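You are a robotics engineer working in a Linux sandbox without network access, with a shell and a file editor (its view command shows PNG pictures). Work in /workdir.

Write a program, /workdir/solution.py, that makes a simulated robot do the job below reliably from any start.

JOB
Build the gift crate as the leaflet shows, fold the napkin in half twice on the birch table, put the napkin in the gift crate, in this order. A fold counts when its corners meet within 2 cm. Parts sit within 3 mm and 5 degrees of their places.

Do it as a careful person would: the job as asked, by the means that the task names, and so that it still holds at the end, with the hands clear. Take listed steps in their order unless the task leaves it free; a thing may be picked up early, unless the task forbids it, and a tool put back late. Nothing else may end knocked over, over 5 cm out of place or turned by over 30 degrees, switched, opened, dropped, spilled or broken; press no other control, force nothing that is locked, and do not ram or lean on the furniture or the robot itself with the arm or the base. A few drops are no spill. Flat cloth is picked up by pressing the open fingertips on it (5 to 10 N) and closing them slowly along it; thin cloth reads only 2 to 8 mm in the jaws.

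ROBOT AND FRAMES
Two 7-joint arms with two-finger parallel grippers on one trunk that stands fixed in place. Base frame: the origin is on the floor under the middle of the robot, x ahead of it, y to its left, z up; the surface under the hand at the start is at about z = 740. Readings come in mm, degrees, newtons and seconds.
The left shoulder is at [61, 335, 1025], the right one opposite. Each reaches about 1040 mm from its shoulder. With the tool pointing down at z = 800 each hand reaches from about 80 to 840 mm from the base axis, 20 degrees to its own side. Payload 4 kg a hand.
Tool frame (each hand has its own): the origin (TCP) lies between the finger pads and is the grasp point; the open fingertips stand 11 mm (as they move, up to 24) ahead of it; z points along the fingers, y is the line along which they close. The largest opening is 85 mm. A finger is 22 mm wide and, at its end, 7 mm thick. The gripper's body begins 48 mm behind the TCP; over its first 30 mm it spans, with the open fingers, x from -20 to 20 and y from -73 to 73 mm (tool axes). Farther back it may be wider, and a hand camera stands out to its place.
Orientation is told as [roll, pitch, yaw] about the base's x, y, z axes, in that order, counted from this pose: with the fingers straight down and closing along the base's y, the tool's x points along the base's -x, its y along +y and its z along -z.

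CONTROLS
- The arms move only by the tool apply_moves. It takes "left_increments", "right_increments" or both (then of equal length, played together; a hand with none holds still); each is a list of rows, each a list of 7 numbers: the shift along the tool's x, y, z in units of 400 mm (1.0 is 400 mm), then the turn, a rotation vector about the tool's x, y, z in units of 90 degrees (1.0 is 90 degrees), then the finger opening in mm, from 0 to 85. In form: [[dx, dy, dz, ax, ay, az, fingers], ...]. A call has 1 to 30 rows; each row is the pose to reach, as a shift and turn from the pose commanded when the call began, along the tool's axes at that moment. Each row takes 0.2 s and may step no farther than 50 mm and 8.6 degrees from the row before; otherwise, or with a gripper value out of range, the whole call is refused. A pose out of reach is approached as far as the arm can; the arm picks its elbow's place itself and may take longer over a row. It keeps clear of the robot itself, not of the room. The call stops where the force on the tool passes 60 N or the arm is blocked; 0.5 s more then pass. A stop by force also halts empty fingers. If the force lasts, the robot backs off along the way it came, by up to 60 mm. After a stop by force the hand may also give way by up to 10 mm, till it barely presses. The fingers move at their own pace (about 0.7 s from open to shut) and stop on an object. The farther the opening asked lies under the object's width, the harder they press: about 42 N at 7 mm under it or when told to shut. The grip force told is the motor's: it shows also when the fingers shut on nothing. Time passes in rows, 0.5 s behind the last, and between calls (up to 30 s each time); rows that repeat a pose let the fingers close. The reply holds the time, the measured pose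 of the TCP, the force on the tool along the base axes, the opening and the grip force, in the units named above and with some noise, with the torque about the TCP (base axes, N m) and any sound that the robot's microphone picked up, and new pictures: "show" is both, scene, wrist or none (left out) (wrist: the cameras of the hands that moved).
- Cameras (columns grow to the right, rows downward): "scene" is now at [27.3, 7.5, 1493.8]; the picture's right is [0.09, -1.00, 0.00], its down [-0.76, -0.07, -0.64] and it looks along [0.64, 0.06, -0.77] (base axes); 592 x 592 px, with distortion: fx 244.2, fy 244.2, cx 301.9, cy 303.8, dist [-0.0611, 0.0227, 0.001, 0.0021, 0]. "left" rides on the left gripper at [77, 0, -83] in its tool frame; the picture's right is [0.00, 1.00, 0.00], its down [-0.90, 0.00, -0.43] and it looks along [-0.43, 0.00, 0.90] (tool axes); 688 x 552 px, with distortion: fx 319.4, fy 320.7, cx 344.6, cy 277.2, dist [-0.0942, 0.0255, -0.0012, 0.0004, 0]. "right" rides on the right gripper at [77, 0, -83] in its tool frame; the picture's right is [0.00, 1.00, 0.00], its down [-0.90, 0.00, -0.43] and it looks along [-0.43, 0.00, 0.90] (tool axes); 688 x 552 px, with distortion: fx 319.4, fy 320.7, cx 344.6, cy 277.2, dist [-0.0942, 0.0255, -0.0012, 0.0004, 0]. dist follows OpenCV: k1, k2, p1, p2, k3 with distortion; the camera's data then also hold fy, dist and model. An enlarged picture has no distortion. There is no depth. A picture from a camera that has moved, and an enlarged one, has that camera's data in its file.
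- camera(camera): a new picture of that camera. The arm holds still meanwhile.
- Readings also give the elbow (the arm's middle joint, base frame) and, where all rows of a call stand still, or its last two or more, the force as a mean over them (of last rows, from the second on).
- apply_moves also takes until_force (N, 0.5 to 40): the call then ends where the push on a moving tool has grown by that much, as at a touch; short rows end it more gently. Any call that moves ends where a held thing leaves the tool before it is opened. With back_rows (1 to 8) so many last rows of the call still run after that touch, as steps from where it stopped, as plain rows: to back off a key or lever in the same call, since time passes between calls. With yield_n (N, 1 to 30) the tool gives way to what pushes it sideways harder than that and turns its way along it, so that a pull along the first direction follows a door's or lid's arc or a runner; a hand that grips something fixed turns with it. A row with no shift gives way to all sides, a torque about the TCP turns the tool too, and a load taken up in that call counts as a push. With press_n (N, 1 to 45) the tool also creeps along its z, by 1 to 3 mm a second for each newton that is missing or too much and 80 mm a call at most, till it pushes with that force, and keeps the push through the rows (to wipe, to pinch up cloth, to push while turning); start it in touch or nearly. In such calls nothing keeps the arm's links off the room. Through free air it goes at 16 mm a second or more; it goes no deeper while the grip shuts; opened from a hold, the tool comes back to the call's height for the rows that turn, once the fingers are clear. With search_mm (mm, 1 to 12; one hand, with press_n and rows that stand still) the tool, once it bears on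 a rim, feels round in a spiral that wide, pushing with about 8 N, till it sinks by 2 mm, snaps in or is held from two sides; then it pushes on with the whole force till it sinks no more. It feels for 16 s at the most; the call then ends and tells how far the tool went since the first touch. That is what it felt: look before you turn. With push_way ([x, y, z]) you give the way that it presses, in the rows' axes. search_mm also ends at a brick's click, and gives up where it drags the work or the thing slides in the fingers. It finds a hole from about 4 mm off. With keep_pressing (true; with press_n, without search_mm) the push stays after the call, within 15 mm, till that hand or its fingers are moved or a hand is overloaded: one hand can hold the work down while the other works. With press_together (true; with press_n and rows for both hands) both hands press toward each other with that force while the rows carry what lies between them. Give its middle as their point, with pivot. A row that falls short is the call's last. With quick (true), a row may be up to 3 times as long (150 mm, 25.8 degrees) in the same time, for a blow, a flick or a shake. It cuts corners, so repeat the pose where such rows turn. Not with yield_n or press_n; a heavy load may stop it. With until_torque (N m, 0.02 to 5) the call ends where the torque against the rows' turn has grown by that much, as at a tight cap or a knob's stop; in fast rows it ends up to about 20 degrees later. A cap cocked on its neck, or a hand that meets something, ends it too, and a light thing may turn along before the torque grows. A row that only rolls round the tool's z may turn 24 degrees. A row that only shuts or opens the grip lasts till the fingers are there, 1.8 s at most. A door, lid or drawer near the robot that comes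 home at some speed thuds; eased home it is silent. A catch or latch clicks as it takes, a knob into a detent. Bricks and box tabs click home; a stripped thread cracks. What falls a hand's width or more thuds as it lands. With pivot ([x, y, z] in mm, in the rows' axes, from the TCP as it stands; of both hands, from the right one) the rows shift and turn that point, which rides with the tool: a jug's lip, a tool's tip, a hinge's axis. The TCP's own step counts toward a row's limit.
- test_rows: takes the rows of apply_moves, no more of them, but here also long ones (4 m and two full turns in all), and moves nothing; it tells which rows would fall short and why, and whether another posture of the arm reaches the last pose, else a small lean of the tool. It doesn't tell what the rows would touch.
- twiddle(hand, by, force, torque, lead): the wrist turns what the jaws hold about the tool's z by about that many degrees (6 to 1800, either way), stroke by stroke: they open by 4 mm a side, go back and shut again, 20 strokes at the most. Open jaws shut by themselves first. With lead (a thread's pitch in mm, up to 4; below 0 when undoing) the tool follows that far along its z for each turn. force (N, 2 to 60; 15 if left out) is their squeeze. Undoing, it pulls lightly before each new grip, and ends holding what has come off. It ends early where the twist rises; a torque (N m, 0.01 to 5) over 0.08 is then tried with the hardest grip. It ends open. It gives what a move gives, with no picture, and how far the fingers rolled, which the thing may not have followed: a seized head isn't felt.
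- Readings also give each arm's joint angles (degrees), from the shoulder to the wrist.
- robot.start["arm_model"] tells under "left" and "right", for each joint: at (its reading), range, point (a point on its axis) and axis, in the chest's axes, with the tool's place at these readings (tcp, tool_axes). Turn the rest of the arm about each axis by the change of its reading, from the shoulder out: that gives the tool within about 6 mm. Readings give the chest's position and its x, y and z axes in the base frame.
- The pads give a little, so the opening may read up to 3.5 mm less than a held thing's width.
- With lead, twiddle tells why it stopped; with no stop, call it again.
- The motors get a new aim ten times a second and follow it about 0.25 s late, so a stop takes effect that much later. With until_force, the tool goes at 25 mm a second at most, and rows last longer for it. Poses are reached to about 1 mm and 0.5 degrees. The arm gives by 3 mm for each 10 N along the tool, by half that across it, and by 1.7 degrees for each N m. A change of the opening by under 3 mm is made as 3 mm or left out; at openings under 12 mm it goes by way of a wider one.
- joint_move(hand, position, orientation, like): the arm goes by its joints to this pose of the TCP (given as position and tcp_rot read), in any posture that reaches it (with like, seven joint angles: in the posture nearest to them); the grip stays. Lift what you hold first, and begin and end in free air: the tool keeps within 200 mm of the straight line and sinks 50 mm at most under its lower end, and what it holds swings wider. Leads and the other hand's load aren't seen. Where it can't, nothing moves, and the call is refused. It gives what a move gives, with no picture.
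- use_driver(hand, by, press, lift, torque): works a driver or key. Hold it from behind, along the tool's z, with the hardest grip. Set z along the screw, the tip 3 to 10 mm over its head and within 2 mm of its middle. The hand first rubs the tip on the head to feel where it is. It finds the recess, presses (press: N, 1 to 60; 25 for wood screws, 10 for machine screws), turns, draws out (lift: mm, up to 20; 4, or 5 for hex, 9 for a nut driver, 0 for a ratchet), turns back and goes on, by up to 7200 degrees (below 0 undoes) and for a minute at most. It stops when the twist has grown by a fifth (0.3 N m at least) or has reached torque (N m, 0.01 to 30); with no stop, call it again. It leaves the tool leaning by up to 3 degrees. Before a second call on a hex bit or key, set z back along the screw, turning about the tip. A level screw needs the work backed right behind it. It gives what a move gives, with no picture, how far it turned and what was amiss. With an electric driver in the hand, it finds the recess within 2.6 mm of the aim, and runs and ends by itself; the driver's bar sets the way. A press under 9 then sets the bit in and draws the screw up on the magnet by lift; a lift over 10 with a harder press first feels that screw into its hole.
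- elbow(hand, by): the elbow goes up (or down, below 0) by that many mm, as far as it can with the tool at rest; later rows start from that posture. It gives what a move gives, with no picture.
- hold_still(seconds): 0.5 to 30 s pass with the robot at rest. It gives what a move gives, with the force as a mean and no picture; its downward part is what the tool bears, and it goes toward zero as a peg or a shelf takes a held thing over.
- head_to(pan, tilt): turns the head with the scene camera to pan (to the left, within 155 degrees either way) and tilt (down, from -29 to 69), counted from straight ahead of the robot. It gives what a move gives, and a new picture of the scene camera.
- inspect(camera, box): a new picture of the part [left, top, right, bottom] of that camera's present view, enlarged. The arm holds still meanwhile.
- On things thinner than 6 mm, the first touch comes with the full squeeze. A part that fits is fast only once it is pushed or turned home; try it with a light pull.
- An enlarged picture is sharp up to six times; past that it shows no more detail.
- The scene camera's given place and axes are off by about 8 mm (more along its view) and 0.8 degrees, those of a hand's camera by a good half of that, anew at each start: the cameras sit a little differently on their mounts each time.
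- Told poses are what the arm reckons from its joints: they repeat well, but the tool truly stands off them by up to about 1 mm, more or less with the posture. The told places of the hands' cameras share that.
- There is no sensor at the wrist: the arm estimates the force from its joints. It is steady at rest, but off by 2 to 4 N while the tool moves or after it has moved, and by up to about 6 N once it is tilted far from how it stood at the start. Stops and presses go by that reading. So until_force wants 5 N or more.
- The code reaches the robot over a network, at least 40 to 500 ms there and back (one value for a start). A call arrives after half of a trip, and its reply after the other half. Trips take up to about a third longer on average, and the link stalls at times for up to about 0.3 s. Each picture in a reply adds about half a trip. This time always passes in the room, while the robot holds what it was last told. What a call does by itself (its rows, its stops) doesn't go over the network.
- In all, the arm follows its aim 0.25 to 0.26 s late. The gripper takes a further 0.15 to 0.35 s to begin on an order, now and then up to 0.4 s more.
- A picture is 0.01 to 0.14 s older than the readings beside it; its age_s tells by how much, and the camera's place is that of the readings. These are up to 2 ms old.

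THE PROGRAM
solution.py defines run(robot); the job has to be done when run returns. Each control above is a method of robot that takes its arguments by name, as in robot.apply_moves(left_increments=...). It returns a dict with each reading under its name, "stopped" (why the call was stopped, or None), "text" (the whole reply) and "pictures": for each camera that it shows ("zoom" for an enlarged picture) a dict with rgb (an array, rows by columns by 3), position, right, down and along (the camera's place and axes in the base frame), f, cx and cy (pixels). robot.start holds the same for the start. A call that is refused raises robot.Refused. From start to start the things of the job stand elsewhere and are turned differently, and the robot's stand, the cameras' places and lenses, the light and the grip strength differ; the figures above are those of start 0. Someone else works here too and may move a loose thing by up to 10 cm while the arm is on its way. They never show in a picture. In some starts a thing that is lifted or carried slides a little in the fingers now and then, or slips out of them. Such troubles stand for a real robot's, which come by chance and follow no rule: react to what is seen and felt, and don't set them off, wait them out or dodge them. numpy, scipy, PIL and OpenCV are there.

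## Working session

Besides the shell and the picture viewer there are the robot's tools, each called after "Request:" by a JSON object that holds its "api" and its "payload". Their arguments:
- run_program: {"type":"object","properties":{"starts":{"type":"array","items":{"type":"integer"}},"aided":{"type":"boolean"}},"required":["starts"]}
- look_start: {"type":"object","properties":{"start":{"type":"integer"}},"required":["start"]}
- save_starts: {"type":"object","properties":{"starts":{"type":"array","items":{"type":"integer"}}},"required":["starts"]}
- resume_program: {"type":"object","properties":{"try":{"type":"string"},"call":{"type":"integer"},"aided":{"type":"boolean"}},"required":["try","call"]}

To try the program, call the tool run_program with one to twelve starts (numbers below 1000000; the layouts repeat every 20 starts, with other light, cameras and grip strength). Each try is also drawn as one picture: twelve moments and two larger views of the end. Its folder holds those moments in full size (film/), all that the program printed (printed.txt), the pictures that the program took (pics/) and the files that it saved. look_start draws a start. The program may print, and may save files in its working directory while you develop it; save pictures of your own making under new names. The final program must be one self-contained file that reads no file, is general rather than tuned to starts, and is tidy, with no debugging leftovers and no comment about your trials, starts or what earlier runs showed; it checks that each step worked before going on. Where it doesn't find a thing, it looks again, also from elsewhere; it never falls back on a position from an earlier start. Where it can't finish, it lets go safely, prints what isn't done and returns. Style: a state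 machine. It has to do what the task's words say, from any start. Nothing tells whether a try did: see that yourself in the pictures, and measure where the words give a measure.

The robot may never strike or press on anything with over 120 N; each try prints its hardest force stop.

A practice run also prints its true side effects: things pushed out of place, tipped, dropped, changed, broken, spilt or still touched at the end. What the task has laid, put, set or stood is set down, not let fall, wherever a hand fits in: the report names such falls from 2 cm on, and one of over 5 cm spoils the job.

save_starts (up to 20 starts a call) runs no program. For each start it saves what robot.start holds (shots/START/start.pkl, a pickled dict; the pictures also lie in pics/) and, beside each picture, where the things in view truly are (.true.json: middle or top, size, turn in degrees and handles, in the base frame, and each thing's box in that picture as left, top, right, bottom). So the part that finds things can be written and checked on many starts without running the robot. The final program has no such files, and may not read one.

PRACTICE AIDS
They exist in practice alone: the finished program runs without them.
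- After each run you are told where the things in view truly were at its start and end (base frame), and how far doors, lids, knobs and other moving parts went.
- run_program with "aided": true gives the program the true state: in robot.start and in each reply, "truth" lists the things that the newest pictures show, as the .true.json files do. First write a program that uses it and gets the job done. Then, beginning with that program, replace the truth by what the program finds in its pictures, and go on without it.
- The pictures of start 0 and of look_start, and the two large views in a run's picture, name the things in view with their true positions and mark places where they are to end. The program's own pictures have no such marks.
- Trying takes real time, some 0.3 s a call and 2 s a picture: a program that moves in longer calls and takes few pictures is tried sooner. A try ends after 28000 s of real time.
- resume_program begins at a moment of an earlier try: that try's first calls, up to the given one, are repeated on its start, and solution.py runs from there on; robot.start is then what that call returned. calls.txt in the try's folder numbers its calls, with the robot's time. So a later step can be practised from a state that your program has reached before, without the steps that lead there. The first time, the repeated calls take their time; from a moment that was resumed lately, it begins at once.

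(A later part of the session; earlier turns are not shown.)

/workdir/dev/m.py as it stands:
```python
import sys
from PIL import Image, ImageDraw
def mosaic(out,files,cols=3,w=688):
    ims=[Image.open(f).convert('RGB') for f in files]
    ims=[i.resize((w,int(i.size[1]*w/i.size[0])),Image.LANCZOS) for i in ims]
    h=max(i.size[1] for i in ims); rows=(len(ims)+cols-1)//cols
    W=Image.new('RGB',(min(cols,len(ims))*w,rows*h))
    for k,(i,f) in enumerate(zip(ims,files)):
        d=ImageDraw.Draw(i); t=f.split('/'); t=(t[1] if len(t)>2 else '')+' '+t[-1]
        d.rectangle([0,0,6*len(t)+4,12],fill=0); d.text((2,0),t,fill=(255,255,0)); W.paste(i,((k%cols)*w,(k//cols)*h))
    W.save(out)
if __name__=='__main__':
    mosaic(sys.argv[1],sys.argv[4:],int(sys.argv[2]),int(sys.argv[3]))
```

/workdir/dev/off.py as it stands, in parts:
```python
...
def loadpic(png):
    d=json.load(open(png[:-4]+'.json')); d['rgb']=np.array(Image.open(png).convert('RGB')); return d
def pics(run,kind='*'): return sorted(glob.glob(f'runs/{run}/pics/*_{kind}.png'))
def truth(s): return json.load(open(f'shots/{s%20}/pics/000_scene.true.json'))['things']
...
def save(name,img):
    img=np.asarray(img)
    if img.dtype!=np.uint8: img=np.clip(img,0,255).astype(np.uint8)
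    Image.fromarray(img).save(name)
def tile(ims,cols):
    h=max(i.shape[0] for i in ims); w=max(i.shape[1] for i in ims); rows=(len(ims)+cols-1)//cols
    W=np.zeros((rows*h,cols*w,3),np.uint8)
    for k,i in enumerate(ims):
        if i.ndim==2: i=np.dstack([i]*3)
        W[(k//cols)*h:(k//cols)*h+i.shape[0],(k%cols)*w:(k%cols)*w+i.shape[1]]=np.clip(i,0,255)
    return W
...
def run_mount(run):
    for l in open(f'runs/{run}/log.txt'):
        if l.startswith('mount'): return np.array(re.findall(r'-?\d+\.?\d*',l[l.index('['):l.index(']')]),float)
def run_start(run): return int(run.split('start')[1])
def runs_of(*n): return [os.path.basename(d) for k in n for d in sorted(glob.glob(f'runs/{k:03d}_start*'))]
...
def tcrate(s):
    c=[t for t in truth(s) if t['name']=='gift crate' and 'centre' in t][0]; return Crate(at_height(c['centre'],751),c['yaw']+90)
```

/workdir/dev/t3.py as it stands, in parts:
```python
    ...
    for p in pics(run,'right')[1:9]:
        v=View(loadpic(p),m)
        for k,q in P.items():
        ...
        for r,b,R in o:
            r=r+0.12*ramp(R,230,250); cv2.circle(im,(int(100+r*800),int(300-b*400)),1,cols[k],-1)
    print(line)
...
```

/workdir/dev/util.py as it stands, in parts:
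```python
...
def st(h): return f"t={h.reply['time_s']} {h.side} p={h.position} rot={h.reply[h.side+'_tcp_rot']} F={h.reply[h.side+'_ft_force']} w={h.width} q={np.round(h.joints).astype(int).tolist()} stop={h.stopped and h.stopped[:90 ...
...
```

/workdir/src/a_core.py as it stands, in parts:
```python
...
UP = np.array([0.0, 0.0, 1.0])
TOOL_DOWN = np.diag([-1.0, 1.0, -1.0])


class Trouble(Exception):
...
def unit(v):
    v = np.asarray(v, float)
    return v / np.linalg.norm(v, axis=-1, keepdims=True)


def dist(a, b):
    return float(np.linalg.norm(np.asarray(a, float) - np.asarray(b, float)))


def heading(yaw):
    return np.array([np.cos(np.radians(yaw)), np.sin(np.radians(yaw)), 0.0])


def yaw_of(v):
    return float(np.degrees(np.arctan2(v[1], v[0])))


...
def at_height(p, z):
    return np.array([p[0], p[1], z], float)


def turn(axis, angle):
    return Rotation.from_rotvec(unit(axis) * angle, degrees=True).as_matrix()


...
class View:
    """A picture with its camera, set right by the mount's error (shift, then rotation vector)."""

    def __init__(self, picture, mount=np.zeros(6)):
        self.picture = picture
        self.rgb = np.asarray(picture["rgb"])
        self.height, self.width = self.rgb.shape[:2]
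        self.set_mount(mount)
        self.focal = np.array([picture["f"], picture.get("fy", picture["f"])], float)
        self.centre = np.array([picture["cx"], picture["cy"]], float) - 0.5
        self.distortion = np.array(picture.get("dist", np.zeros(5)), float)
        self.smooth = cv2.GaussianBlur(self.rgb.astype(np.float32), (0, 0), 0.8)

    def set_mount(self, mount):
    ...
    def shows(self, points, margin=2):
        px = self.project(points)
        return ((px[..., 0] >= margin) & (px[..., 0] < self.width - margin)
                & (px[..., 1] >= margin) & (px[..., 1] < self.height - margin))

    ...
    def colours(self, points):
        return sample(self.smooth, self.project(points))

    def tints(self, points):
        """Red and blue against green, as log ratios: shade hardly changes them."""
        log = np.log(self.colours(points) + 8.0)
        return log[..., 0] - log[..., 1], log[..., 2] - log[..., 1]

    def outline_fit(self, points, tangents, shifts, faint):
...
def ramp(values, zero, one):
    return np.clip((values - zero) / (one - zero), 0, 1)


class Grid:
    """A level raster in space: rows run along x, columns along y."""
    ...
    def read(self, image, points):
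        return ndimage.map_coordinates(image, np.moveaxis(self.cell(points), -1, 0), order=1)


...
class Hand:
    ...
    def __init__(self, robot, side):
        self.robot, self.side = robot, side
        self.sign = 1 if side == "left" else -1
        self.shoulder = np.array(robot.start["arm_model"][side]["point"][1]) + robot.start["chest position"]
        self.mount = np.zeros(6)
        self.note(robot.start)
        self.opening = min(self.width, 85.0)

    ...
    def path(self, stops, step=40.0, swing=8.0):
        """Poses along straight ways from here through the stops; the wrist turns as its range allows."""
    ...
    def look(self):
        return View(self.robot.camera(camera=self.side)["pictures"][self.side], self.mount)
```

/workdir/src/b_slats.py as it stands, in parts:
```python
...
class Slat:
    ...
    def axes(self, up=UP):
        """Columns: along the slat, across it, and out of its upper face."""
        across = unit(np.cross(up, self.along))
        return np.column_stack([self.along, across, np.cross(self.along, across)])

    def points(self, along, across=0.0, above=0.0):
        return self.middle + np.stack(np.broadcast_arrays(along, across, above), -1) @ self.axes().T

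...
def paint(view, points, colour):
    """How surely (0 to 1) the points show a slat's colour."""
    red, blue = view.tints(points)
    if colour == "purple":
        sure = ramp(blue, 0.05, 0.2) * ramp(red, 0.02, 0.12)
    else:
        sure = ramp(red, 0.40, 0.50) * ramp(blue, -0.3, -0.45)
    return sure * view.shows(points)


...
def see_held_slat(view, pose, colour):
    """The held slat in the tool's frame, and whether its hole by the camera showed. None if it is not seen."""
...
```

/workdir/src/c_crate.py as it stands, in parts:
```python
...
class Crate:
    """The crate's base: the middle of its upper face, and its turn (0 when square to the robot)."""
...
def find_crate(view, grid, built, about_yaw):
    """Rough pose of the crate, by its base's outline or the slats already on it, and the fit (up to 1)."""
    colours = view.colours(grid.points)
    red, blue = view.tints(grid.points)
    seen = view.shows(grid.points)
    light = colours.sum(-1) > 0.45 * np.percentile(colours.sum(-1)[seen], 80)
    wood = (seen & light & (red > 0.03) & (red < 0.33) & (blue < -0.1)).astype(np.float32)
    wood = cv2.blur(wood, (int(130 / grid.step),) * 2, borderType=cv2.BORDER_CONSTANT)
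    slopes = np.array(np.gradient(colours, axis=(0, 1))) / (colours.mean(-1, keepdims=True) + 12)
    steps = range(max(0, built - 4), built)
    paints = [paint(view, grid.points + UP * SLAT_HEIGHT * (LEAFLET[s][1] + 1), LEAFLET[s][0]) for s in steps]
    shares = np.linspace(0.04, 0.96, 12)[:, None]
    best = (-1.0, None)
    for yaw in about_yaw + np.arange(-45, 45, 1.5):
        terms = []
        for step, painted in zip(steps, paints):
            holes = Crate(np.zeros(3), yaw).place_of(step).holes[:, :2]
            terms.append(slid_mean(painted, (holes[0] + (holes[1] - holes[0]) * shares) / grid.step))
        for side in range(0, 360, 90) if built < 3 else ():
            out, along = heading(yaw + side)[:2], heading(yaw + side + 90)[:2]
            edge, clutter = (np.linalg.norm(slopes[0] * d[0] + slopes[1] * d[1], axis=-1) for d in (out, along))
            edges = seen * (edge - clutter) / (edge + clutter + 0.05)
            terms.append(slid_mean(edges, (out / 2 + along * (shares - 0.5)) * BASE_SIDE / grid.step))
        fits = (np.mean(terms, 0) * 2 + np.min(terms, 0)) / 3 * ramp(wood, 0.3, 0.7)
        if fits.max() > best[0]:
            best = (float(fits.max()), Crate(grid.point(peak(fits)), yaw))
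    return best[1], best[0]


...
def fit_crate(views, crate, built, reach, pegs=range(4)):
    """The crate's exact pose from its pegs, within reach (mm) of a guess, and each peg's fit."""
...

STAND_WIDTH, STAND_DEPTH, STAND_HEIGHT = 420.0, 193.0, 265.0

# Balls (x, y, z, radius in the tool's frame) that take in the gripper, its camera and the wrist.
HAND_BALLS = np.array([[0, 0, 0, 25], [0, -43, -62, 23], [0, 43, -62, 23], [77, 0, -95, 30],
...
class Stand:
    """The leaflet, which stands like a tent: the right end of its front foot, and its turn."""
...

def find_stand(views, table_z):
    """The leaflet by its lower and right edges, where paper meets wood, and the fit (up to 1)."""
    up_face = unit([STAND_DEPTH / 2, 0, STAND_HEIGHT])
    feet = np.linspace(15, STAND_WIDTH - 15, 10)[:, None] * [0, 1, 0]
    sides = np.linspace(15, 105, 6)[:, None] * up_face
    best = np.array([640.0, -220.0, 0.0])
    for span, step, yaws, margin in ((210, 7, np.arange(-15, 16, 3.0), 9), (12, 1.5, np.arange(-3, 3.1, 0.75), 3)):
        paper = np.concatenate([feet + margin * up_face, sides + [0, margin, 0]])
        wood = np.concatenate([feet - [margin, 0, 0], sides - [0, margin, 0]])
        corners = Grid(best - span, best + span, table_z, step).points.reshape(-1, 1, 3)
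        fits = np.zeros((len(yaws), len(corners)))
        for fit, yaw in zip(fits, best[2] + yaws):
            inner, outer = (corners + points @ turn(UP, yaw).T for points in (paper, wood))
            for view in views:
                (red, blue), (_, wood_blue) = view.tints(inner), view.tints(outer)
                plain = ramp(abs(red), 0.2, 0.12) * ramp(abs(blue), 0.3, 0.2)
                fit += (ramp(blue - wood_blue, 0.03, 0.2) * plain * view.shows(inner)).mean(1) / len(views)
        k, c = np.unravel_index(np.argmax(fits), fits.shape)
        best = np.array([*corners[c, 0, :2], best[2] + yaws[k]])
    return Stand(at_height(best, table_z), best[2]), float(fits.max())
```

View /workdir/v/a.png

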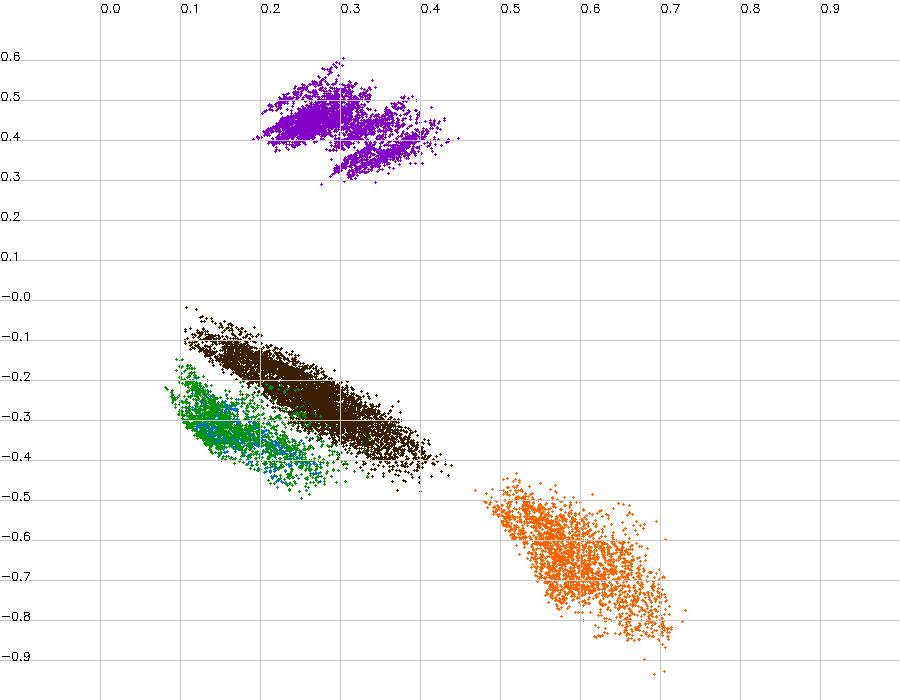

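```bash
cd /workdir && python3 - <<'E'
p='src/a_core.py'; s=open(p).read()
s=s.replace('''    """A picture with its camera, set right by the mount's error (shift, then rotation vector)."""

    def __init__(self, picture, mount=np.zeros(6)):
        self.picture = picture
''','''    """A picture with its camera, set right by the mount's error (shift, rotation vector) and the colour cast."""

    def __init__(self, picture, mount=np.zeros(6), cast=np.zeros(2)):
        self.picture, self.cast = picture, cast
''')
s=s.replace('''        log = np.log(self.colours(points) + 8.0)
        return log[..., 0] - log[..., 1], log[..., 2] - log[..., 1]
''','''        colours = self.colours(points)
        red, green, blue = np.moveaxis(np.log(colours + 8.0), -1, 0)
        cut_off = 0.12 * ramp(colours[..., 0], 235, 252) * ramp(red - green, 0.1, 0.25)
        return red - green + cut_off - self.cast[0], blue - green - self.cast[1]
''')
s=s.replace("        self.mount = np.zeros(6)\n","        self.mount, self.cast = np.zeros(6), USUAL_CAST\n")
s=s.replace('[self.side], self.mount)','[self.side], self.mount, self.cast)')
s=s.replace("cast=np.zeros(2)):","cast=USUAL_CAST):")
s=s.replace("TOOL_DOWN = np.diag([-1.0, 1.0, -1.0])\n","TOOL_DOWN = np.diag([-1.0, 1.0, -1.0])\nUSUAL_CAST = np.zeros(2)\n")
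open(p,'w').write(s)
p='src/c_crate.py'; s=open(p).read()
a=s.index('def find_stand')
s=s[:a]+'''def paper(red, blue):
    return ramp(abs(red), 0.2, 0.13) * ramp(abs(blue), 0.27, 0.2)


def find_stand(views, table_z):
    """The leaflet by its lower and right edges, where paper meets wood, and by its print; with the fit (up to 1)."""
    feet = np.linspace(15, STAND_WIDTH / 2, 8)[:, None] * [0, 1, 0]
    sides = np.linspace(12, 100, 6)[:, None] * UP_FACE
    face = (sides[:, None] + feet).reshape(-1, 3)
    best = np.array([640.0, -220.0, 0.0])
    for span, step, yaws, margin in ((210, 7, np.arange(-15, 16, 3.0), 9), (12, 1.5, np.arange(-3, 3.1, 0.75), 3)):
        on_paper = np.concatenate([feet + margin * UP_FACE, sides + [0, margin, 0]])
        on_wood = np.concatenate([feet - [margin, 0, 0], sides - [0, margin, 0]])
        corners = Grid(best - span, best + span, table_z, step).points.reshape(-1, 1, 3)
        fits = np.zeros((len(yaws), len(corners)))
        for fit, yaw in zip(fits, best[2] + yaws):
            inner, outer, print_ = (corners + points @ turn(UP, yaw).T for points in (on_paper, on_wood, face))
            edges = inked = 0.0
            for view in views:
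                (red, blue), (_, wood_blue) = view.tints(inner), view.tints(outer)
                edges = np.maximum(edges, ramp(blue - wood_blue, 0.03, 0.2) * paper(red, blue) * view.shows(inner))
                inked = np.maximum(inked, ((1 - paper(*view.tints(print_))) * view.shows(print_)).mean(1))
            fit += np.sqrt(edges[:, :len(feet)].mean(1) * edges[:, len(feet):].mean(1)) * ramp(inked, 0.05, 0.2)
        k, c = np.unravel_index(np.argmax(fits), fits.shape)
        best = np.array([*corners[c, 0, :2], best[2] + yaws[k]])
    return Stand(at_height(best, table_z), best[2]), float(fits.max())


def colour_cast(view, stand):
    """The tints that a camera gives to the leaflet's white paper."""
    spots = np.arange(10, 200, 6.0)[:, None, None] * UP_FACE + np.arange(10, STAND_WIDTH - 5, 6.0)[:, None] * [0, 1, 0]
    spots = stand.corner + spots.reshape(-1, 3) @ stand.axes.T
    darkest, brightest = view.colours(spots).min(-1), view.colours(spots).max(-1)
    usable = view.shows(spots) & (paper(*view.tints(spots)) > 0.5) & (brightest < 250)
    if usable.sum() < 50:
        return view.cast
    return view.cast + np.median(view.tints(spots[usable & (darkest > 0.7 * np.median(darkest[usable]))]), 1)
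'''
s=s.replace('''STAND_WIDTH, STAND_DEPTH, STAND_HEIGHT = 420.0, 193.0, 265.0
''','''STAND_WIDTH, STAND_DEPTH, STAND_HEIGHT = 420.0, 193.0, 265.0
UP_FACE = unit([STAND_DEPTH / 2, 0, STAND_HEIGHT])
''')
open(p,'w').write(s)
E
cat >> dev/off.py <<'E'
def tstand(s):
    l=[t for t in truth(s) if t['name']=='crate leaflet'][0]; a=l['yaw']+90
    return Stand(at_height(np.array(l['centre'])-heading(a)*93-heading(a+90)*210,740),a)
E
cat > dev/t1.py <<'E'
exec(open('dev/off.py').read())
for run in runs_of(10,11):
    s=run_start(run); P=pics(run,'right'); T=tstand(s)
    V=[View(loadpic(P[k])) for k in (1,2)]
    t=time.time(); st,fit=find_stand(V,740); st1,fit1=find_stand(V[:1],740)
    print(run,st.corner[:2]-T.corner[:2],round(yaw_of(st.axes[:,0])-yaw_of(T.axes[:,0]),1),round(fit,2),round(time.time()-t,1),'| first only',st1.corner[:2]-T.corner[:2],round(fit1,2),colour_cast(V[1],st)*10)
E
python3 dev/t1.py; sed -i 's/r=r+0.12\*ramp(R,230,250); //; s/v=View(loadpic(p),m)/v=View(loadpic(p),m,cast)/; s/^    out={k/    cast=colour_cast(View(loadpic(pics(run,"right")[7 if run in M else 2]),m),tstand(s))\n    out={k/' dev/t3.py; python3 dev/t3.py >/dev/null
```

```text
010_start0 [4.65 2.34] -0.5 0.86 1.6 | first only [ 188.15 -226.16] 0.05 [ 1.   -1.61]
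011_start41 [0.65 4.34] 0.2 0.86 1.4 | first only [ 167.15 -244.16] 0.08 [ 0.17 -0.58]
011_start44 [9.82 3.09] 0.5 0.8 1.3 | first only [2.82 1.09] 0.36 [ 1.21 -1.43]
011_start46 [-2.18  2.09] -0.2 1.0 1.5 | first only [-3.68  5.09] 0.7 [ 0.08 -0.9 ]
011_start48 [-4.85  2.84] 0.2 0.93 1.4 | first only [ 163.15 -267.16] 0.09 [-0.03 -0.81]
011_start50 [-3.18  4.59] -0.2 1.0 1.6 | first only [-1.68  3.09] 0.79 [ 0.41 -0.76]
011_start53 [-2.14 -2.16] 0.0 0.85 1.9 | first only [ 168.36 -233.66] 0.08 [ 0.5  -0.79]
011_start55 [-8. -2.] 0.0 0.93 2.0 | first only [ 145.5 -274. ] 0.09 [ 0.25 -0.6 ]
011_start56 [-3.08 -4.  ] -0.5 1.0 1.4 | first only [-0.58 -3.5 ] 0.71 [ 0.86 -1.05]
```

View /workdir/v/a.png

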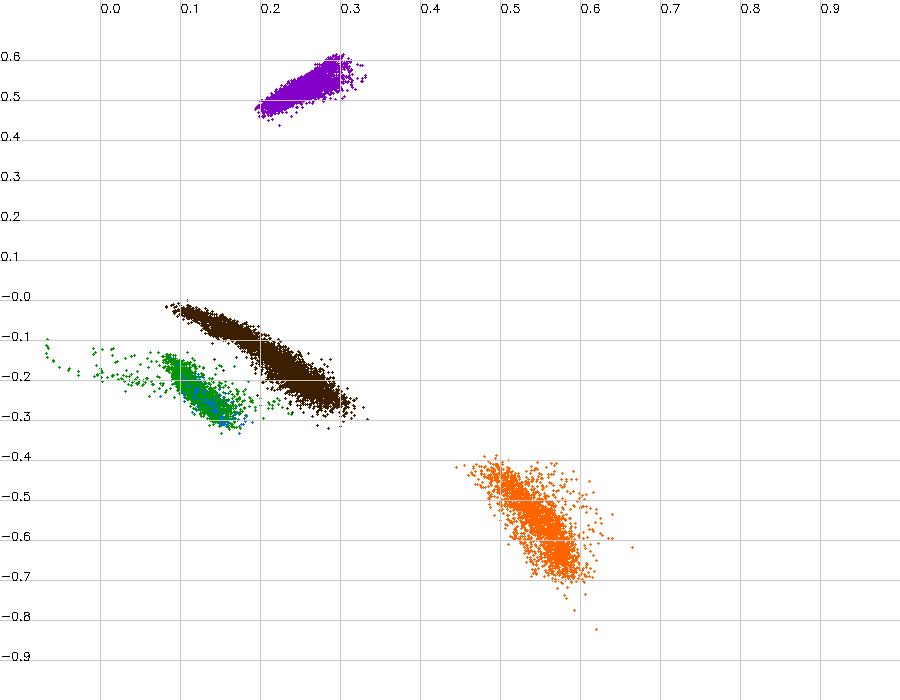

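```bash
cd /workdir && python3 - <<'E'
p='src/a_core.py'; s=open(p).read()
s=s.replace("USUAL_CAST = np.zeros(2)\n","USUAL_CAST = np.array([0.05, -0.1])     # the tints of white, until a camera's own are measured\n")
open(p,'w').write(s)
p='src/b_slats.py'; s=open(p).read()
s=s.replace("ramp(blue, 0.05, 0.2) * ramp(red, 0.02, 0.12)","ramp(blue, 0.15, 0.3) * ramp(red, -0.02, 0.08)").replace("ramp(red, 0.40, 0.50) * ramp(blue, -0.3, -0.45)","ramp(red, 0.34, 0.43) * ramp(blue, -0.18, -0.3)")
open(p,'w').write(s)
p='src/c_crate.py'; s=open(p).read()
s=s.replace("(red > 0.03) & (red < 0.33) & (blue < -0.1)","(red > -0.1) & (red < 0.27) & (blue < -0.07)").replace("ramp(abs(red), 0.2, 0.13) * ramp(abs(blue), 0.27, 0.2)","ramp(abs(red), 0.17, 0.11) * ramp(abs(blue), 0.18, 0.11)")
open(p,'w').write(s)
E
cat > dev/t4.py <<'E'
exec(open('dev/off.py').read())
rng=np.random.default_rng(0)
for run in ['010_start0','011_start53','011_start44','011_start46']:
    s=run_start(run); P=pics(run,'right'); m=run_mount(run); cr=tcrate(s); b=0; cast=colour_cast(View(loadpic(P[2]),m),tstand(s))
    T=[];F=[]
    for p in P:
        j=json.load(open(p[:-4]+'.json'))
        if abs(j['position'][2]-1014)<4 and abs(dist(j['position'][:2],cr.middle[:2])-77)<8 and b<=(6 if '53' in run else 10):
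            v=View(loadpic(p),m,cast); c,f=fit_crate([v],cr,b,4); T.append(f.mean())
            fs=[]
            for k in range(14):
                d=heading(rng.uniform(0,360))*rng.uniform(8,40) if k%2 else heading(cr.yaw+45*k)*rng.uniform(8,30)
                fs.append(fit_crate([v],Crate(cr.middle+d,c.yaw),b,4)[1].mean())
            F.append(max(fs)); b+=1
    print(run,'\n true',np.array(T),'\n false',np.array(F))
E
python3 dev/t4.py; python3 dev/t1.py | cut -c1-100; grep -h ^aim runs/011_start53/log.txt; grep -h "^in hole" runs/011*/log.txt | sort | head -3
```

```text
010_start0 
 true [0.54 0.44 0.44 0.39 0.33 0.38 0.37 0.38 0.36 0.29 0.41] 
 false [0.24 0.16 0.18 0.16 0.12 0.16 0.13 0.15 0.12 0.17 0.15]
011_start53 
 true [0.42 0.36 0.32 0.32 0.28 0.34 0.3 ] 
 false [0.19 0.17 0.11 0.12 0.12 0.13 0.11]
011_start44 
 true [0.42 0.32 0.29 0.22 0.21 0.28 0.25 0.25 0.18 0.3  0.31] 
 false [0.18 0.2  0.12 0.16 0.13 0.13 0.14 0.11 0.11 0.18 0.26]
011_start46 
 true [0.5  0.45 0.41 0.41 0.35 0.4  0.39 0.38 0.31 0.43 0.53] 
 false [0.17 0.19 0.13 0.15 0.12 0.15 0.12 0.12 0.14 0.16 0.25]
010_start0 [4.65 2.34] -0.5 0.86 1.9 | first only [ 118.65 -128.66] 0.0 [ 1.   -1.61]
011_start41 [0.65 4.34] 0.2 0.86 1.7 | first only [ -93.35 -103.16] 0.04 [ 0.17 -0.58]
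011_start44 [8.82 3.09] 0.5 0.87 1.7 | first only [4.32 2.59] 0.38 [ 1.21 -1.43]
011_start46 [-2.18  2.09] -0.2 1.0 2.0 | first only [-3.68  5.09] 0.7 [ 0.08 -0.9 ]
011_start48 [-4.85  2.84] 0.2 0.93 1.8 | first only [-111.35 -158.16] 0.06 [-0.03 -0.81]
011_start50 [-3.18  4.59] -0.2 1.0 1.9 | first only [-1.68  3.09] 0.79 [ 0.41 -0.76]
011_start53 [-0.64 -3.66] 0.8 0.86 1.4 | first only [ 168.36 -233.66] 0.08 [ 0.5  -0.79]
011_start55 [-8. -2.] 0.0 0.93 1.6 | first only [ 145.5 -274. ] 0.09 [ 0.25 -0.61]
011_start56 [-4.58 -4.  ] -1.3 1.0 1.3 | first only [-0.58 -3.5 ] 0.71 [ 0.86 -1.05]
aim [-0.3  0.   0. ] -0.038955994449106024 [0.52 0.55 0.   0.  ]
aim [0.3 0.2 0. ] -4.440892098500626e-16 [0.47 0.58 0.   0.  ]
aim [0. 0. 0.] -4.440892098500626e-16 [0.47 0.   0.   0.52]
aim [ 0.  -0.3  0. ] -0.31164795559284464 [0.4  0.   0.   0.51]
aim [-0.5 -0.2  0. ] -4.440892098500626e-16 [0.42 0.47 0.   0.  ]
aim [0.  0.2 0. ] -4.440892098500626e-16 [0.42 0.51 0.   0.  ]
aim [ 0.  -0.2  0. ] -4.440892098500626e-16 [0.44 0.51 0.   0.  ]
in hole 0.2308807224035263
in hole 0.3219763934612274
in hole 0.3339424133300781
```

```bash
cd /workdir && ls runs/011_start50/pics/*_right.png | sed -n '15,20p'; python3 dev/m.py v/a.png 3 520 $(ls runs/011_start50/pics/*_right.png | sed -n '16,18p') $(ls runs/011_start48/pics/*_right.png | sed -n '16,18p'); sed -n 36,48p runs/011_start50/log.txt | cut -c1-150
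```

```text
runs/011_start50/pics/056_right.png
runs/011_start50/pics/058_right.png
runs/011_start50/pics/070_right.png
runs/011_start50/pics/072_right.png
runs/011_start50/pics/074_right.png
runs/011_start50/pics/077_right.png
- inspect_slat
slat purple [ 284.73 -572.96  757.57  284.8  -364.96  757.22] cost 0.09991063424725524 hold [-18.    0.   16.9] [1. 0. 0.]
- take_slat
down [ 284.77 -450.93  774.26] t=104.2 right p=[ 284.1 -451.   774.9] rot=[-0.1, -0.2, -90.1] F=[1.7, 2.8, 1.7] w=26.0 q=[-32, 29, -5, 142, 14, 10, 10
grip t=105.9 right p=[ 284.1 -451.   775. ] rot=[-0.1, -0.2, -90.1] F=[1.7, 2.7, 1.3] w=14.0 q=[-32, 29, -4, 142, 14, 10, 104] stop=None
- aim_slat
held (array([-17.8 ,   0.06,  18.49]), array([100.  ,   0.15,  -0.39]), True)
aim [ 0.2 -0.2  0. ] 0.11686798334731563 [0.49 0.66 0.   0.  ]
- thread_slat
hover [-0.23 -0.35  0.14] [-0.03  0.   -0.13]
thread [-0.43  0.05 37.94] 49.0 t=116.8 right p=[ 319.4 -144.2  816.4] rot=[0.0, -0.2, -97.4] F=[2.1, 2.3, 0.7] w=14.0 q=[24, 26, -15, 128, 14, 28, 33
held (array([-17.86,   0.29,  18.27]), array([100.  ,   0.2 ,  -0.58]), True)
in hole 0.5868015885353088
```

View /workdir/v/a.png

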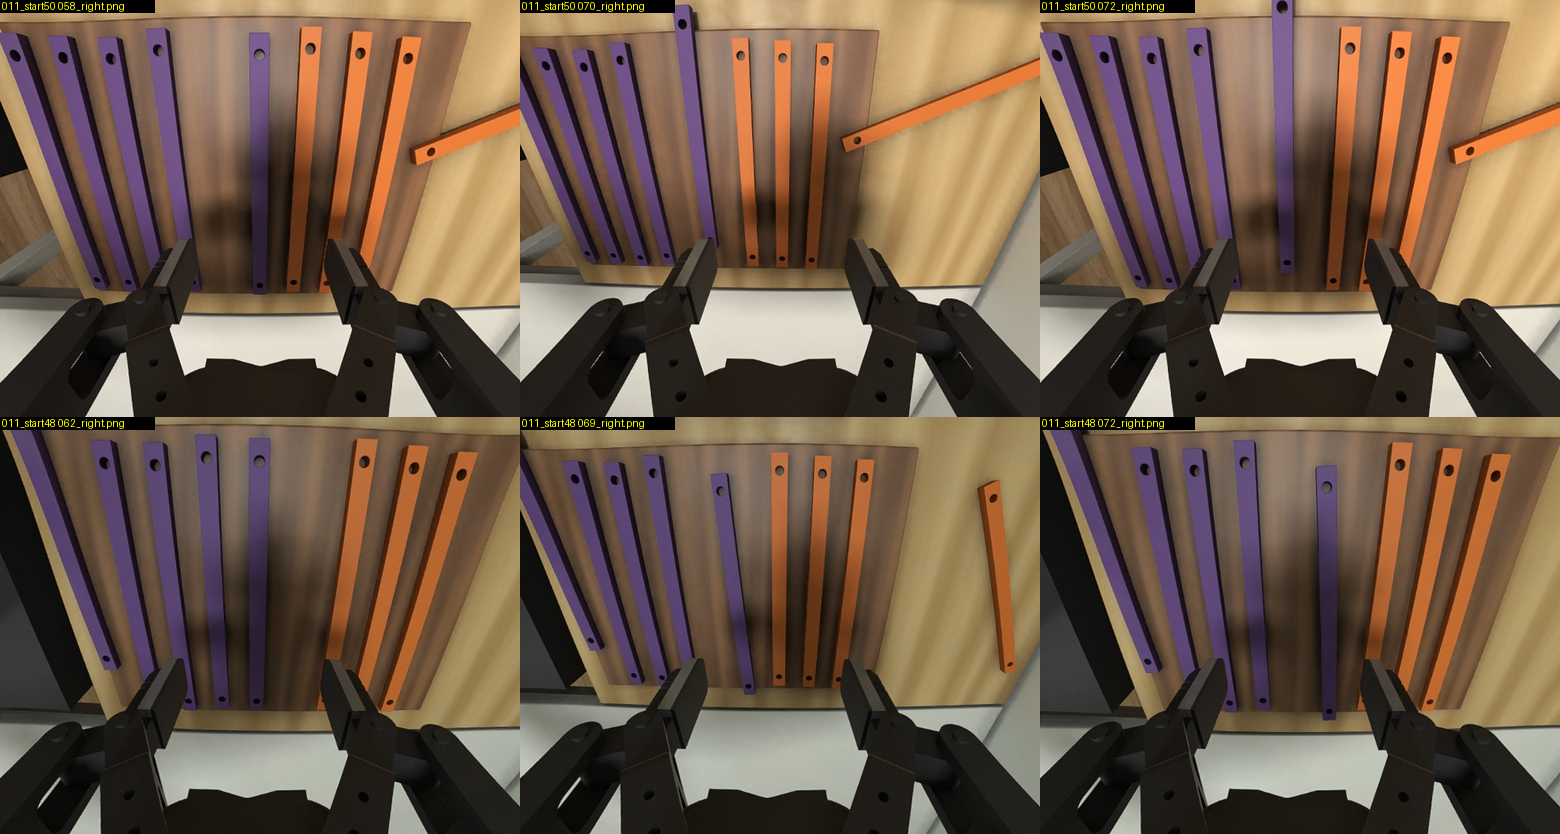

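```bash
cd /workdir && python3 - <<'E'
import glob,re,numpy as np
for f in sorted(glob.glob('runs/011*/log.txt')):
    for n,l in enumerate(open(f)):
        if l.startswith('held'):
            x=[float(v) for v in re.findall(r'-?\d+\.\d*',l)]
            if len(x)<6 or abs(x[0]+18)>2 or abs(x[5])>2.2 or abs(x[2]-17)>2.5 or abs(x[4])>1: print(f[5:16],n,l.strip())
E
sed -n 178,200p runs/011_start46/log.txt | cut -c1-170; sed -n 163,174p runs/011_start41/log.txt | cut -c1-170
```

```text
011_start41 73 held (array([-17.02,   0.91,  11.78]), array([99.85, -0.24,  5.45]), True)
011_start41 100 held (array([-17.58,  -0.65,  16.58]), array([99.97, -0.23,  2.31]), True)
011_start41 152 held (array([-17.39,   1.25,  19.5 ]), array([99.96,  0.11, -2.68]), True)
011_start41 171 held (array([-60.2 ,  -0.41,  16.04]), array([100.  ,   0.03,   0.82]), True)
011_start41 179 held (array([-17.03,  -0.56,  17.98]), array([99.97, -0.12, -2.35]), True)
011_start41 210 held (array([-18.15,  -0.87,  19.96]), array([99.99, -0.01, -1.53]), True)
011_start44 68 held (array([-15.85,  -0.29,  18.37]), array([100.  ,  -0.41,  -0.87]), True)
011_start44 73 held (array([-16.11,  -0.39,  11.64]), array([99.9 , -0.64,  4.44]), True)
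011_start44 81 held (array([-16.21,  -0.22,  12.57]), array([99.9 , -0.47,  4.38]), True)
011_start44 84 held (array([-15.58,  -0.49,  18.1 ]), array([100.  ,  -0.46,  -0.84]), True)
011_start44 141 held (array([-16.31,  -0.34,  20.04]), array([99.99, -0.47, -1.38]), True)
011_start44 146 held (array([-15.77,  -0.1 ,  17.08]), array([99.98, -0.11,  1.76]), True)
011_start44 149 held (array([-16.11,  -0.15,  19.52]), array([100.  ,  -0.52,  -0.61]), True)
011_start44 168 held (array([-18.24,  -0.7 ,  15.81]), array([99.96, -0.48, -2.85]), True)
011_start44 173 held (array([-17.73,  -0.08,  11.9 ]), array([100.  ,  -0.59,   0.14]), True)
011_start44 187 held (array([-32.12,   1.14,  19.5 ]), array([99.99, -0.36, -1.28]), True)
011_start44 192 held (array([-32.24,   1.3 ,  17.32]), array([100.  ,  -0.39,   0.47]), True)
011_start46 30 held (array([-17.63,   0.56,  20.2 ]), array([99.96,  0.11, -2.73]), True)
011_start46 35 held (array([-17.57,   0.53,  20.36]), array([99.97,  0.3 , -2.47]), True)
011_start46 68 held (array([-16.11,   1.14,  19.82]), array([99.98, -0.08, -1.78]), True)
011_start46 73 held (array([-15.93,   1.42,  19.75]), array([99.98,  0.16, -2.12]), True)
011_start46 125 held (array([-16.53,   1.36,  19.66]), array([99.96, -0.21, -2.78]), True)
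011_start46 145 held (array([-15.81,   1.87,  17.63]), array([99.99,  0.05, -1.12]), True)
011_start46 150 held (array([-15.67,   1.5 ,  15.73]), array([100.  ,   0.21,   0.74]), True)
011_start46 191 held None
011_start50 60 held (array([-19.29,  -1.39,  19.86]), array([99.96, -0.25, -2.81]), True)
011_start50 79 held (array([-19.03,  -1.25,  19.33]), array([99.97,  0.01, -2.28]), True)
011_start50 193 held (array([-29.35,   0.23,  18.35]), array([99.99, -0.22, -1.46]), True)
011_start50 198 held (array([-29.11,   0.13,  20.65]), array([99.95,  0.22, -3.12]), True)
011_start53 49 held (array([-15.74,   0.35,  19.71]), array([99.99, -0.45, -1.65]), True)
011_start53 54 held (array([-15.38,   0.3 ,  20.  ]), array([99.97, -0.64, -2.41]), True)
011_start53 68 held (array([-15.42,   0.45,  19.52]), array([99.99,  0.25, -1.51]), True)
011_start53 73 held (array([-15.58,   0.33,  19.69]), array([99.98, -0.41, -2.02]), True)
011_start53 87 held (array([-18.24,   0.77,  20.73]), array([99.97, -0.38, -2.56]), True)
011_start53 106 held (array([-17.13,   0.45,  20.01]), array([99.98, -0.35, -2.05]), True)
011_start53 114 held (array([-17.42,  -0.27,  19.85]), array([99.98, -0.36, -1.79]), True)
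011_start55 11 held (array([-17.79,   0.86,  20.97]), array([99.97,  0.02, -2.51]), True)
011_start55 30 held (array([-18.  ,   0.73,  18.87]), array([99.95,  0.06, -3.15]), True)
011_start55 35 held (array([-18.21,   0.8 ,  17.34]), array([99.97,  0.03, -2.35]), True)
011_start56 54 held (array([-17.83,  -0.39,  18.27]), array([99.96, -0.09, -2.89]), True)
011_start56 68 held (array([-17.4 ,  -0.56,  19.14]), array([99.83, -0.46, -5.83]), True)
011_start56 73 held (array([-17.08,  -0.88,  19.43]), array([99.78, -0.03, -6.65]), True)
011_start56 125 held (array([-17.39,  -0.69,  19.61]), array([100.  ,  -0.02,  -0.81]), True)
011_start56 144 held (array([-17.36,  -0.06,  21.36]), array([99.86, -0.16, -5.29]), True)
011_start56 149 held (array([-17.63,  -0.37,  19.34]), array([99.93, -0.29, -3.68]), True)
011_start56 182 held (array([-30.8 ,   0.57,  17.57]), array([99.99,  0.14, -1.25]), True)
011_start56 187 held (array([-30.79,   0.53,  18.11]), array([99.99,  0.08, -1.63]), True)
- inspect_slat
slat purple [ 228.84 -399.1   748.75  219.93 -606.91  749.1 ] cost 1.1622662120809593 hold [-32.    0.   16.9] [1. 0. 0.]
- take_slat
down [ 223.02 -534.95  765.88] t=385.6 right p=[ 223.7 -534.8  771.7] rot=[0.0, 0.1, 87.8] F=[-2.1, 0.4, 2.7] w=25.6 q=[-35, 30, 22, 141, -47, 15, 8] stop=stopped in row 
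- inspect_slat
slat purple [ 219.65 -607.1   748.45  228.74 -399.3   748.76] cost 8.584825035657897 hold [-78.6    0.    -8.18] [0.94 0.   0.34]
- take_slat
down [ 227.54 -426.65  767.91] t=401.5 right p=[ 233.5 -474.4  847.1] rot=[-1.3, 7.6, 172.6] F=[-2.6, -0.5, 1.7] w=25.6 q=[-107, 39, -87, 145, 60, 42, -34] stop=None
- inspect_slat
slat purple [ 228.72 -398.97  748.52  219.85 -606.79  749.27] cost 10.309360533504131 hold [-110.     0.    16.9] [1. 0. 0.]
- take_slat
down [ 219.6  -612.72  766.19] t=421.6 right p=[ 219.5 -612.9  766.1] rot=[0.2, 0.4, 87.4] F=[-0.2, -0.4, 2.0] w=25.6 q=[-92, 44, -45, 128, 62, 34, -94] stop=None
grip t=423.3 right p=[ 219.5 -613.1  766. ] rot=[0.2, 0.4, 87.4] F=[-0.1, -0.1, 2.2] w=14.1 q=[-92, 44, -45, 128, 62, 34, -94] stop=None
- regrip_slat
held None
set down [ 283.43 -581.22  773.99] t=430.7 right p=[ 282.9 -581.3  774.1] rot=[-0.1, -0.1, 89.9] F=[-1.5, -0.5, 1.9] w=14.1 q=[-82, 43, -47, 126, 58, 36, -98] stop=stoppe
- inspect_slat
slat purple [ 282.61 -574.97  757.25  283.12 -366.97  757.75] cost 0.0993029401429797 hold [-18.    0.   16.9] [1. 0. 0.]
- take_slat
down [ 282.91 -453.01  774.44] t=450.9 right p=[ 283.1 -452.8  774.3] rot=[-0.3, 0.1, -90.2] F=[-0.8, 1.0, 2.0] w=26.0 q=[-77, 71, -87, 140, 80, 74, 29] stop=None
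grip t=452.9 right p=[ 283.2 -453.1  774.6] rot=[-0.3, 0.0, -90.2] F=[-0.9, 0.8, 1.8] w=14.1 q=[-77, 71, -87, 140, 80, 74, 29] stop=None
- aim_slat
held (array([-17.88,   0.77,  18.11]), array([100.  ,   0.06,  -0.27]), True)
crate [399.53 -21.04 751.46] 16.86 [0.39 0.3  0.31 0.32]
== 8 of 10 slats are in place 314.9
- choose_slat
- inspect_slat
slat purple [ 218.69 -294.06  749.64  215.82  -86.09  748.45] cost 5.153943072113267 hold [-60.    0.   16.9] [1. 0. 0.]
- take_slat
down [ 216.43 -129.99  765.61] t=327.6 right p=[ 216.5 -130.1  765.6] rot=[0.0, -0.4, -89.1] F=[1.7, 3.6, 0.3] w=25.5 q=[50, 31, -2, 142, 9, 8, 30] stop=None
grip t=329.2 right p=[ 216.5 -130.1  765.6] rot=[0.0, -0.4, -89.2] F=[1.1, 3.0, 0.3] w=14.1 q=[50, 31, -2, 142, 9, 8, 30] stop=None
- regrip_slat
held (array([-60.2 ,  -0.41,  16.04]), array([100.  ,   0.03,   0.82]), True)
set down [ 461.14 -258.69  773.79] t=337.5 right p=[ 461.3 -257.9  773.5] rot=[0.1, 0.0, -89.7] F=[1.1, 2.5, -0.5] w=14.1 q=[8, 38, -3, 114, 4, 29, 76] stop=stopped in ro
- inspect_slat
```

```bash
cd /workdir && cat >> dev/off.py <<'E'
def tool_of(v):
    told=np.column_stack([v.picture[k] for k in ("right","down","along")])
    a=np.radians(25.5); C=np.array([[0,1,0],[-np.cos(a),0,-np.sin(a)],[-np.sin(a),0,np.cos(a)]]).T
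    axes=told@C.T; return np.array(v.picture['position'])-axes@[77,0,-83],axes
def held_pics(run):
    m=run_mount(run); P=pics(run,'right'); cast=colour_cast(View(loadpic(P[2]),m),tstand(run_start(run))); out=[]
    for p in P:
        z=json.load(open(p[:-4]+'.json'))['position'][2]
        if 885<z<935:
            v=View(loadpic(p),m,cast); pos,ax=tool_of(v); v.name=p
            for c in ('purple','orange'):
                if paint(v,pos+np.array([[x,y,17] for x in (30,50,70) for y in (-5,5)])@ax.T,c).mean()>0.8: out.append((v,(pos,ax),c))
    return out
E
cat > dev/t5.py <<'E'
exec(open('dev/off.py').read())
ims=[]
for run,k in (('011_start56',6),('011_start41',7),('011_start44',7),('011_start56',14)):
    v,pose,c=held_pics(run)[k]; h=see_held_slat(v,pose,c); print(v.name,h[0].along)
    ims.append(cv2.resize(v.rgb[:,270:420],None,fx=1.6,fy=1.6,interpolation=cv2.INTER_CUBIC))
save('v/a.png',tile(ims,4))
E
python3 dev/t5.py
```

```text
runs/011_start56/pics/227_right.png [1.   0.   0.01]
runs/011_start41/pics/235_right.png [ 1. -0. -0.]
runs/011_start44/pics/211_right.png [ 1. -0.  0.]Traceback (most recent call last):
  File "/workdir/dev/t5.py", line 4, in <module>
    v,pose,c=held_pics(run)[k]; h=see_held_slat(v,pose,c); print(v.name,h[0].along)
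             ~~~~~~~~~~~~~~^^^
IndexError: list index out of range
```

View /workdir/v/a.png

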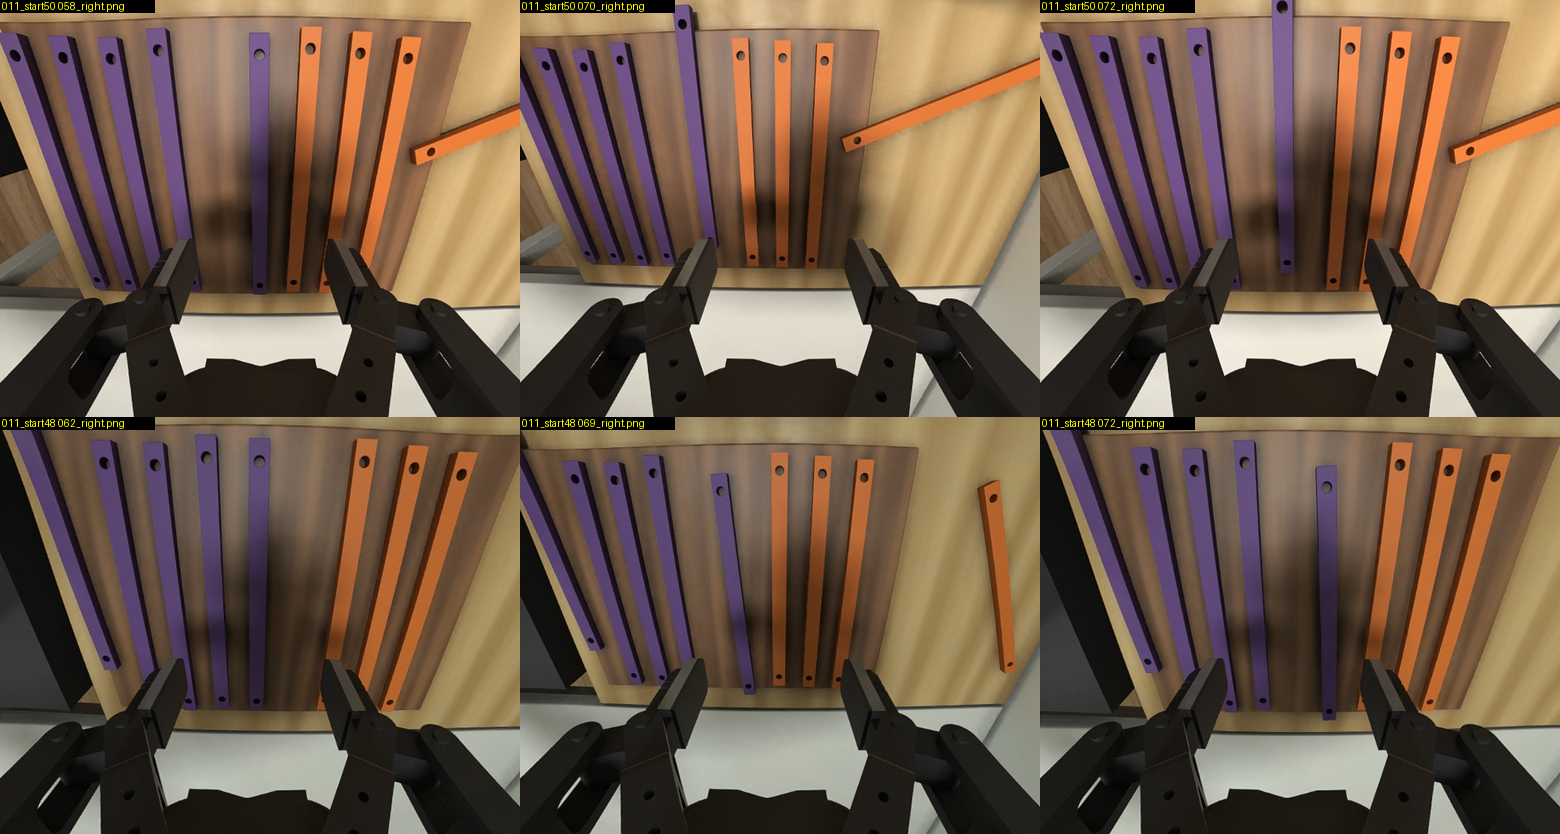

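```bash
cd /workdir && sed -i 's/885<z<935/885<z<945/' dev/off.py && cat > dev/t5.py <<'E'
exec(open('dev/off.py').read())
import os
if os.path.exists('v/a.png'): os.remove('v/a.png')
H={run:held_pics(run) for run in runs_of(10,11)}
pickle.dump({r:[(v.name,c) for v,_,c in h] for r,h in H.items()},open('dev/held.pkl','wb'))
bad=[]
for run,L in H.items():
    o=[see_held_slat(v,pose,c) for v,pose,c in L]
    print(run,np.round([h[0].along[2]*100 for h in o if h],1))
    bad+=[(abs(h[0].along[2]),l[0]) for h,l in zip(o,L) if h]
bad.sort(key=lambda b:-b[0])
print([(round(b[0],3),b[1].name[5:]) for b in bad[:6]])
save('v/a.png',tile([cv2.resize(b[1].rgb[:,280:410],None,fx=1.5,fy=1.5,interpolation=cv2.INTER_CUBIC) for b in bad[:6]],6))
E
python3 dev/t5.py
```

```text
010_start0 [-1.1 -1.  -0.4 -0.5 -1.  -1.9 -1.8 -1.9  0.2 -0.3  0.1 -0.  -1.6 -0.8 -1.   0.7 -0.1  0.2 -0.5 -2.9]
011_start41 [-1.   0.1 -0.7 -0.5 -0.6 -1.6 -0.3  6.  -0.4  4.8  0.3  2.4 -1.2 -0.6 -1.9 -0.  -2.6  0.9 -2.2 -2.1 -1.1 -1.6]
011_start44 [-1.  -1.  -1.8 -1.6 -2.2 -0.9 -0.1  4.8  0.4  3.4 -0.5  2.3 -0.3  0.5 -0.3  0.  -1.4  0.9 -1.1  0.8 -2.9  0.2 -0.8  0.6  0.2 -0.2]
011_start46 [-0.3 -0.3 -3.  -3.1 -0.3  1.1 -1.3 -0.8  0.2 -0.2 -0.9 -0.5 -1.   0.2 -1.6  0.6 -0.2 -1.2 -0.4  0.2]
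011_start48 [-1.3 -0.9 -0.6 -0.8 -1.6 -0.6 -0.7 -1.5 -1.  -1.4 -1.  -0.3 -1.3  1.2 -1.9 -1.7 -0.7]
011_start50 [-0.7 -1.5  0.3 -0.5 -2.  -1.3 -2.4 -1.7  0.1 -1.7 -0.5 -2.1 -0.7 -0.5 -1.   0.3 -0.4 -0.3 -1.2 -3.1]
011_start53 [-1.5 -1.  -1.1 -0.8 -2.6 -2.1 -1.9 -1.9 -2.6 -1.7 -1.8  0.6 -1.7  0. ]
011_start55 [-2.7 -1.2 -2.7 -3.2]
011_start56 [-0.4 -0.6 -1.6 -1.7 -2.5 -3.2 -4.9 -6.6 -0.9 -0.6  0.6  0.7 -0.1  0.7 -5.  -4.  -0.8  0.7 -0.9 -0.5]
[(np.float64(0.066), '011_start56/pics/146_right.png'), (np.float64(0.06), '011_start41/pics/138_right.png'), (np.float64(0.05), '011_start56/pics/251_right.png'), (np.float64(0.049), '011_start56/pics/138_right.png'), (np.float64(0.048), '011_start41/pics/149_right.png'), (np.float64(0.048), '011_start44/pics/136_right.png')]
```

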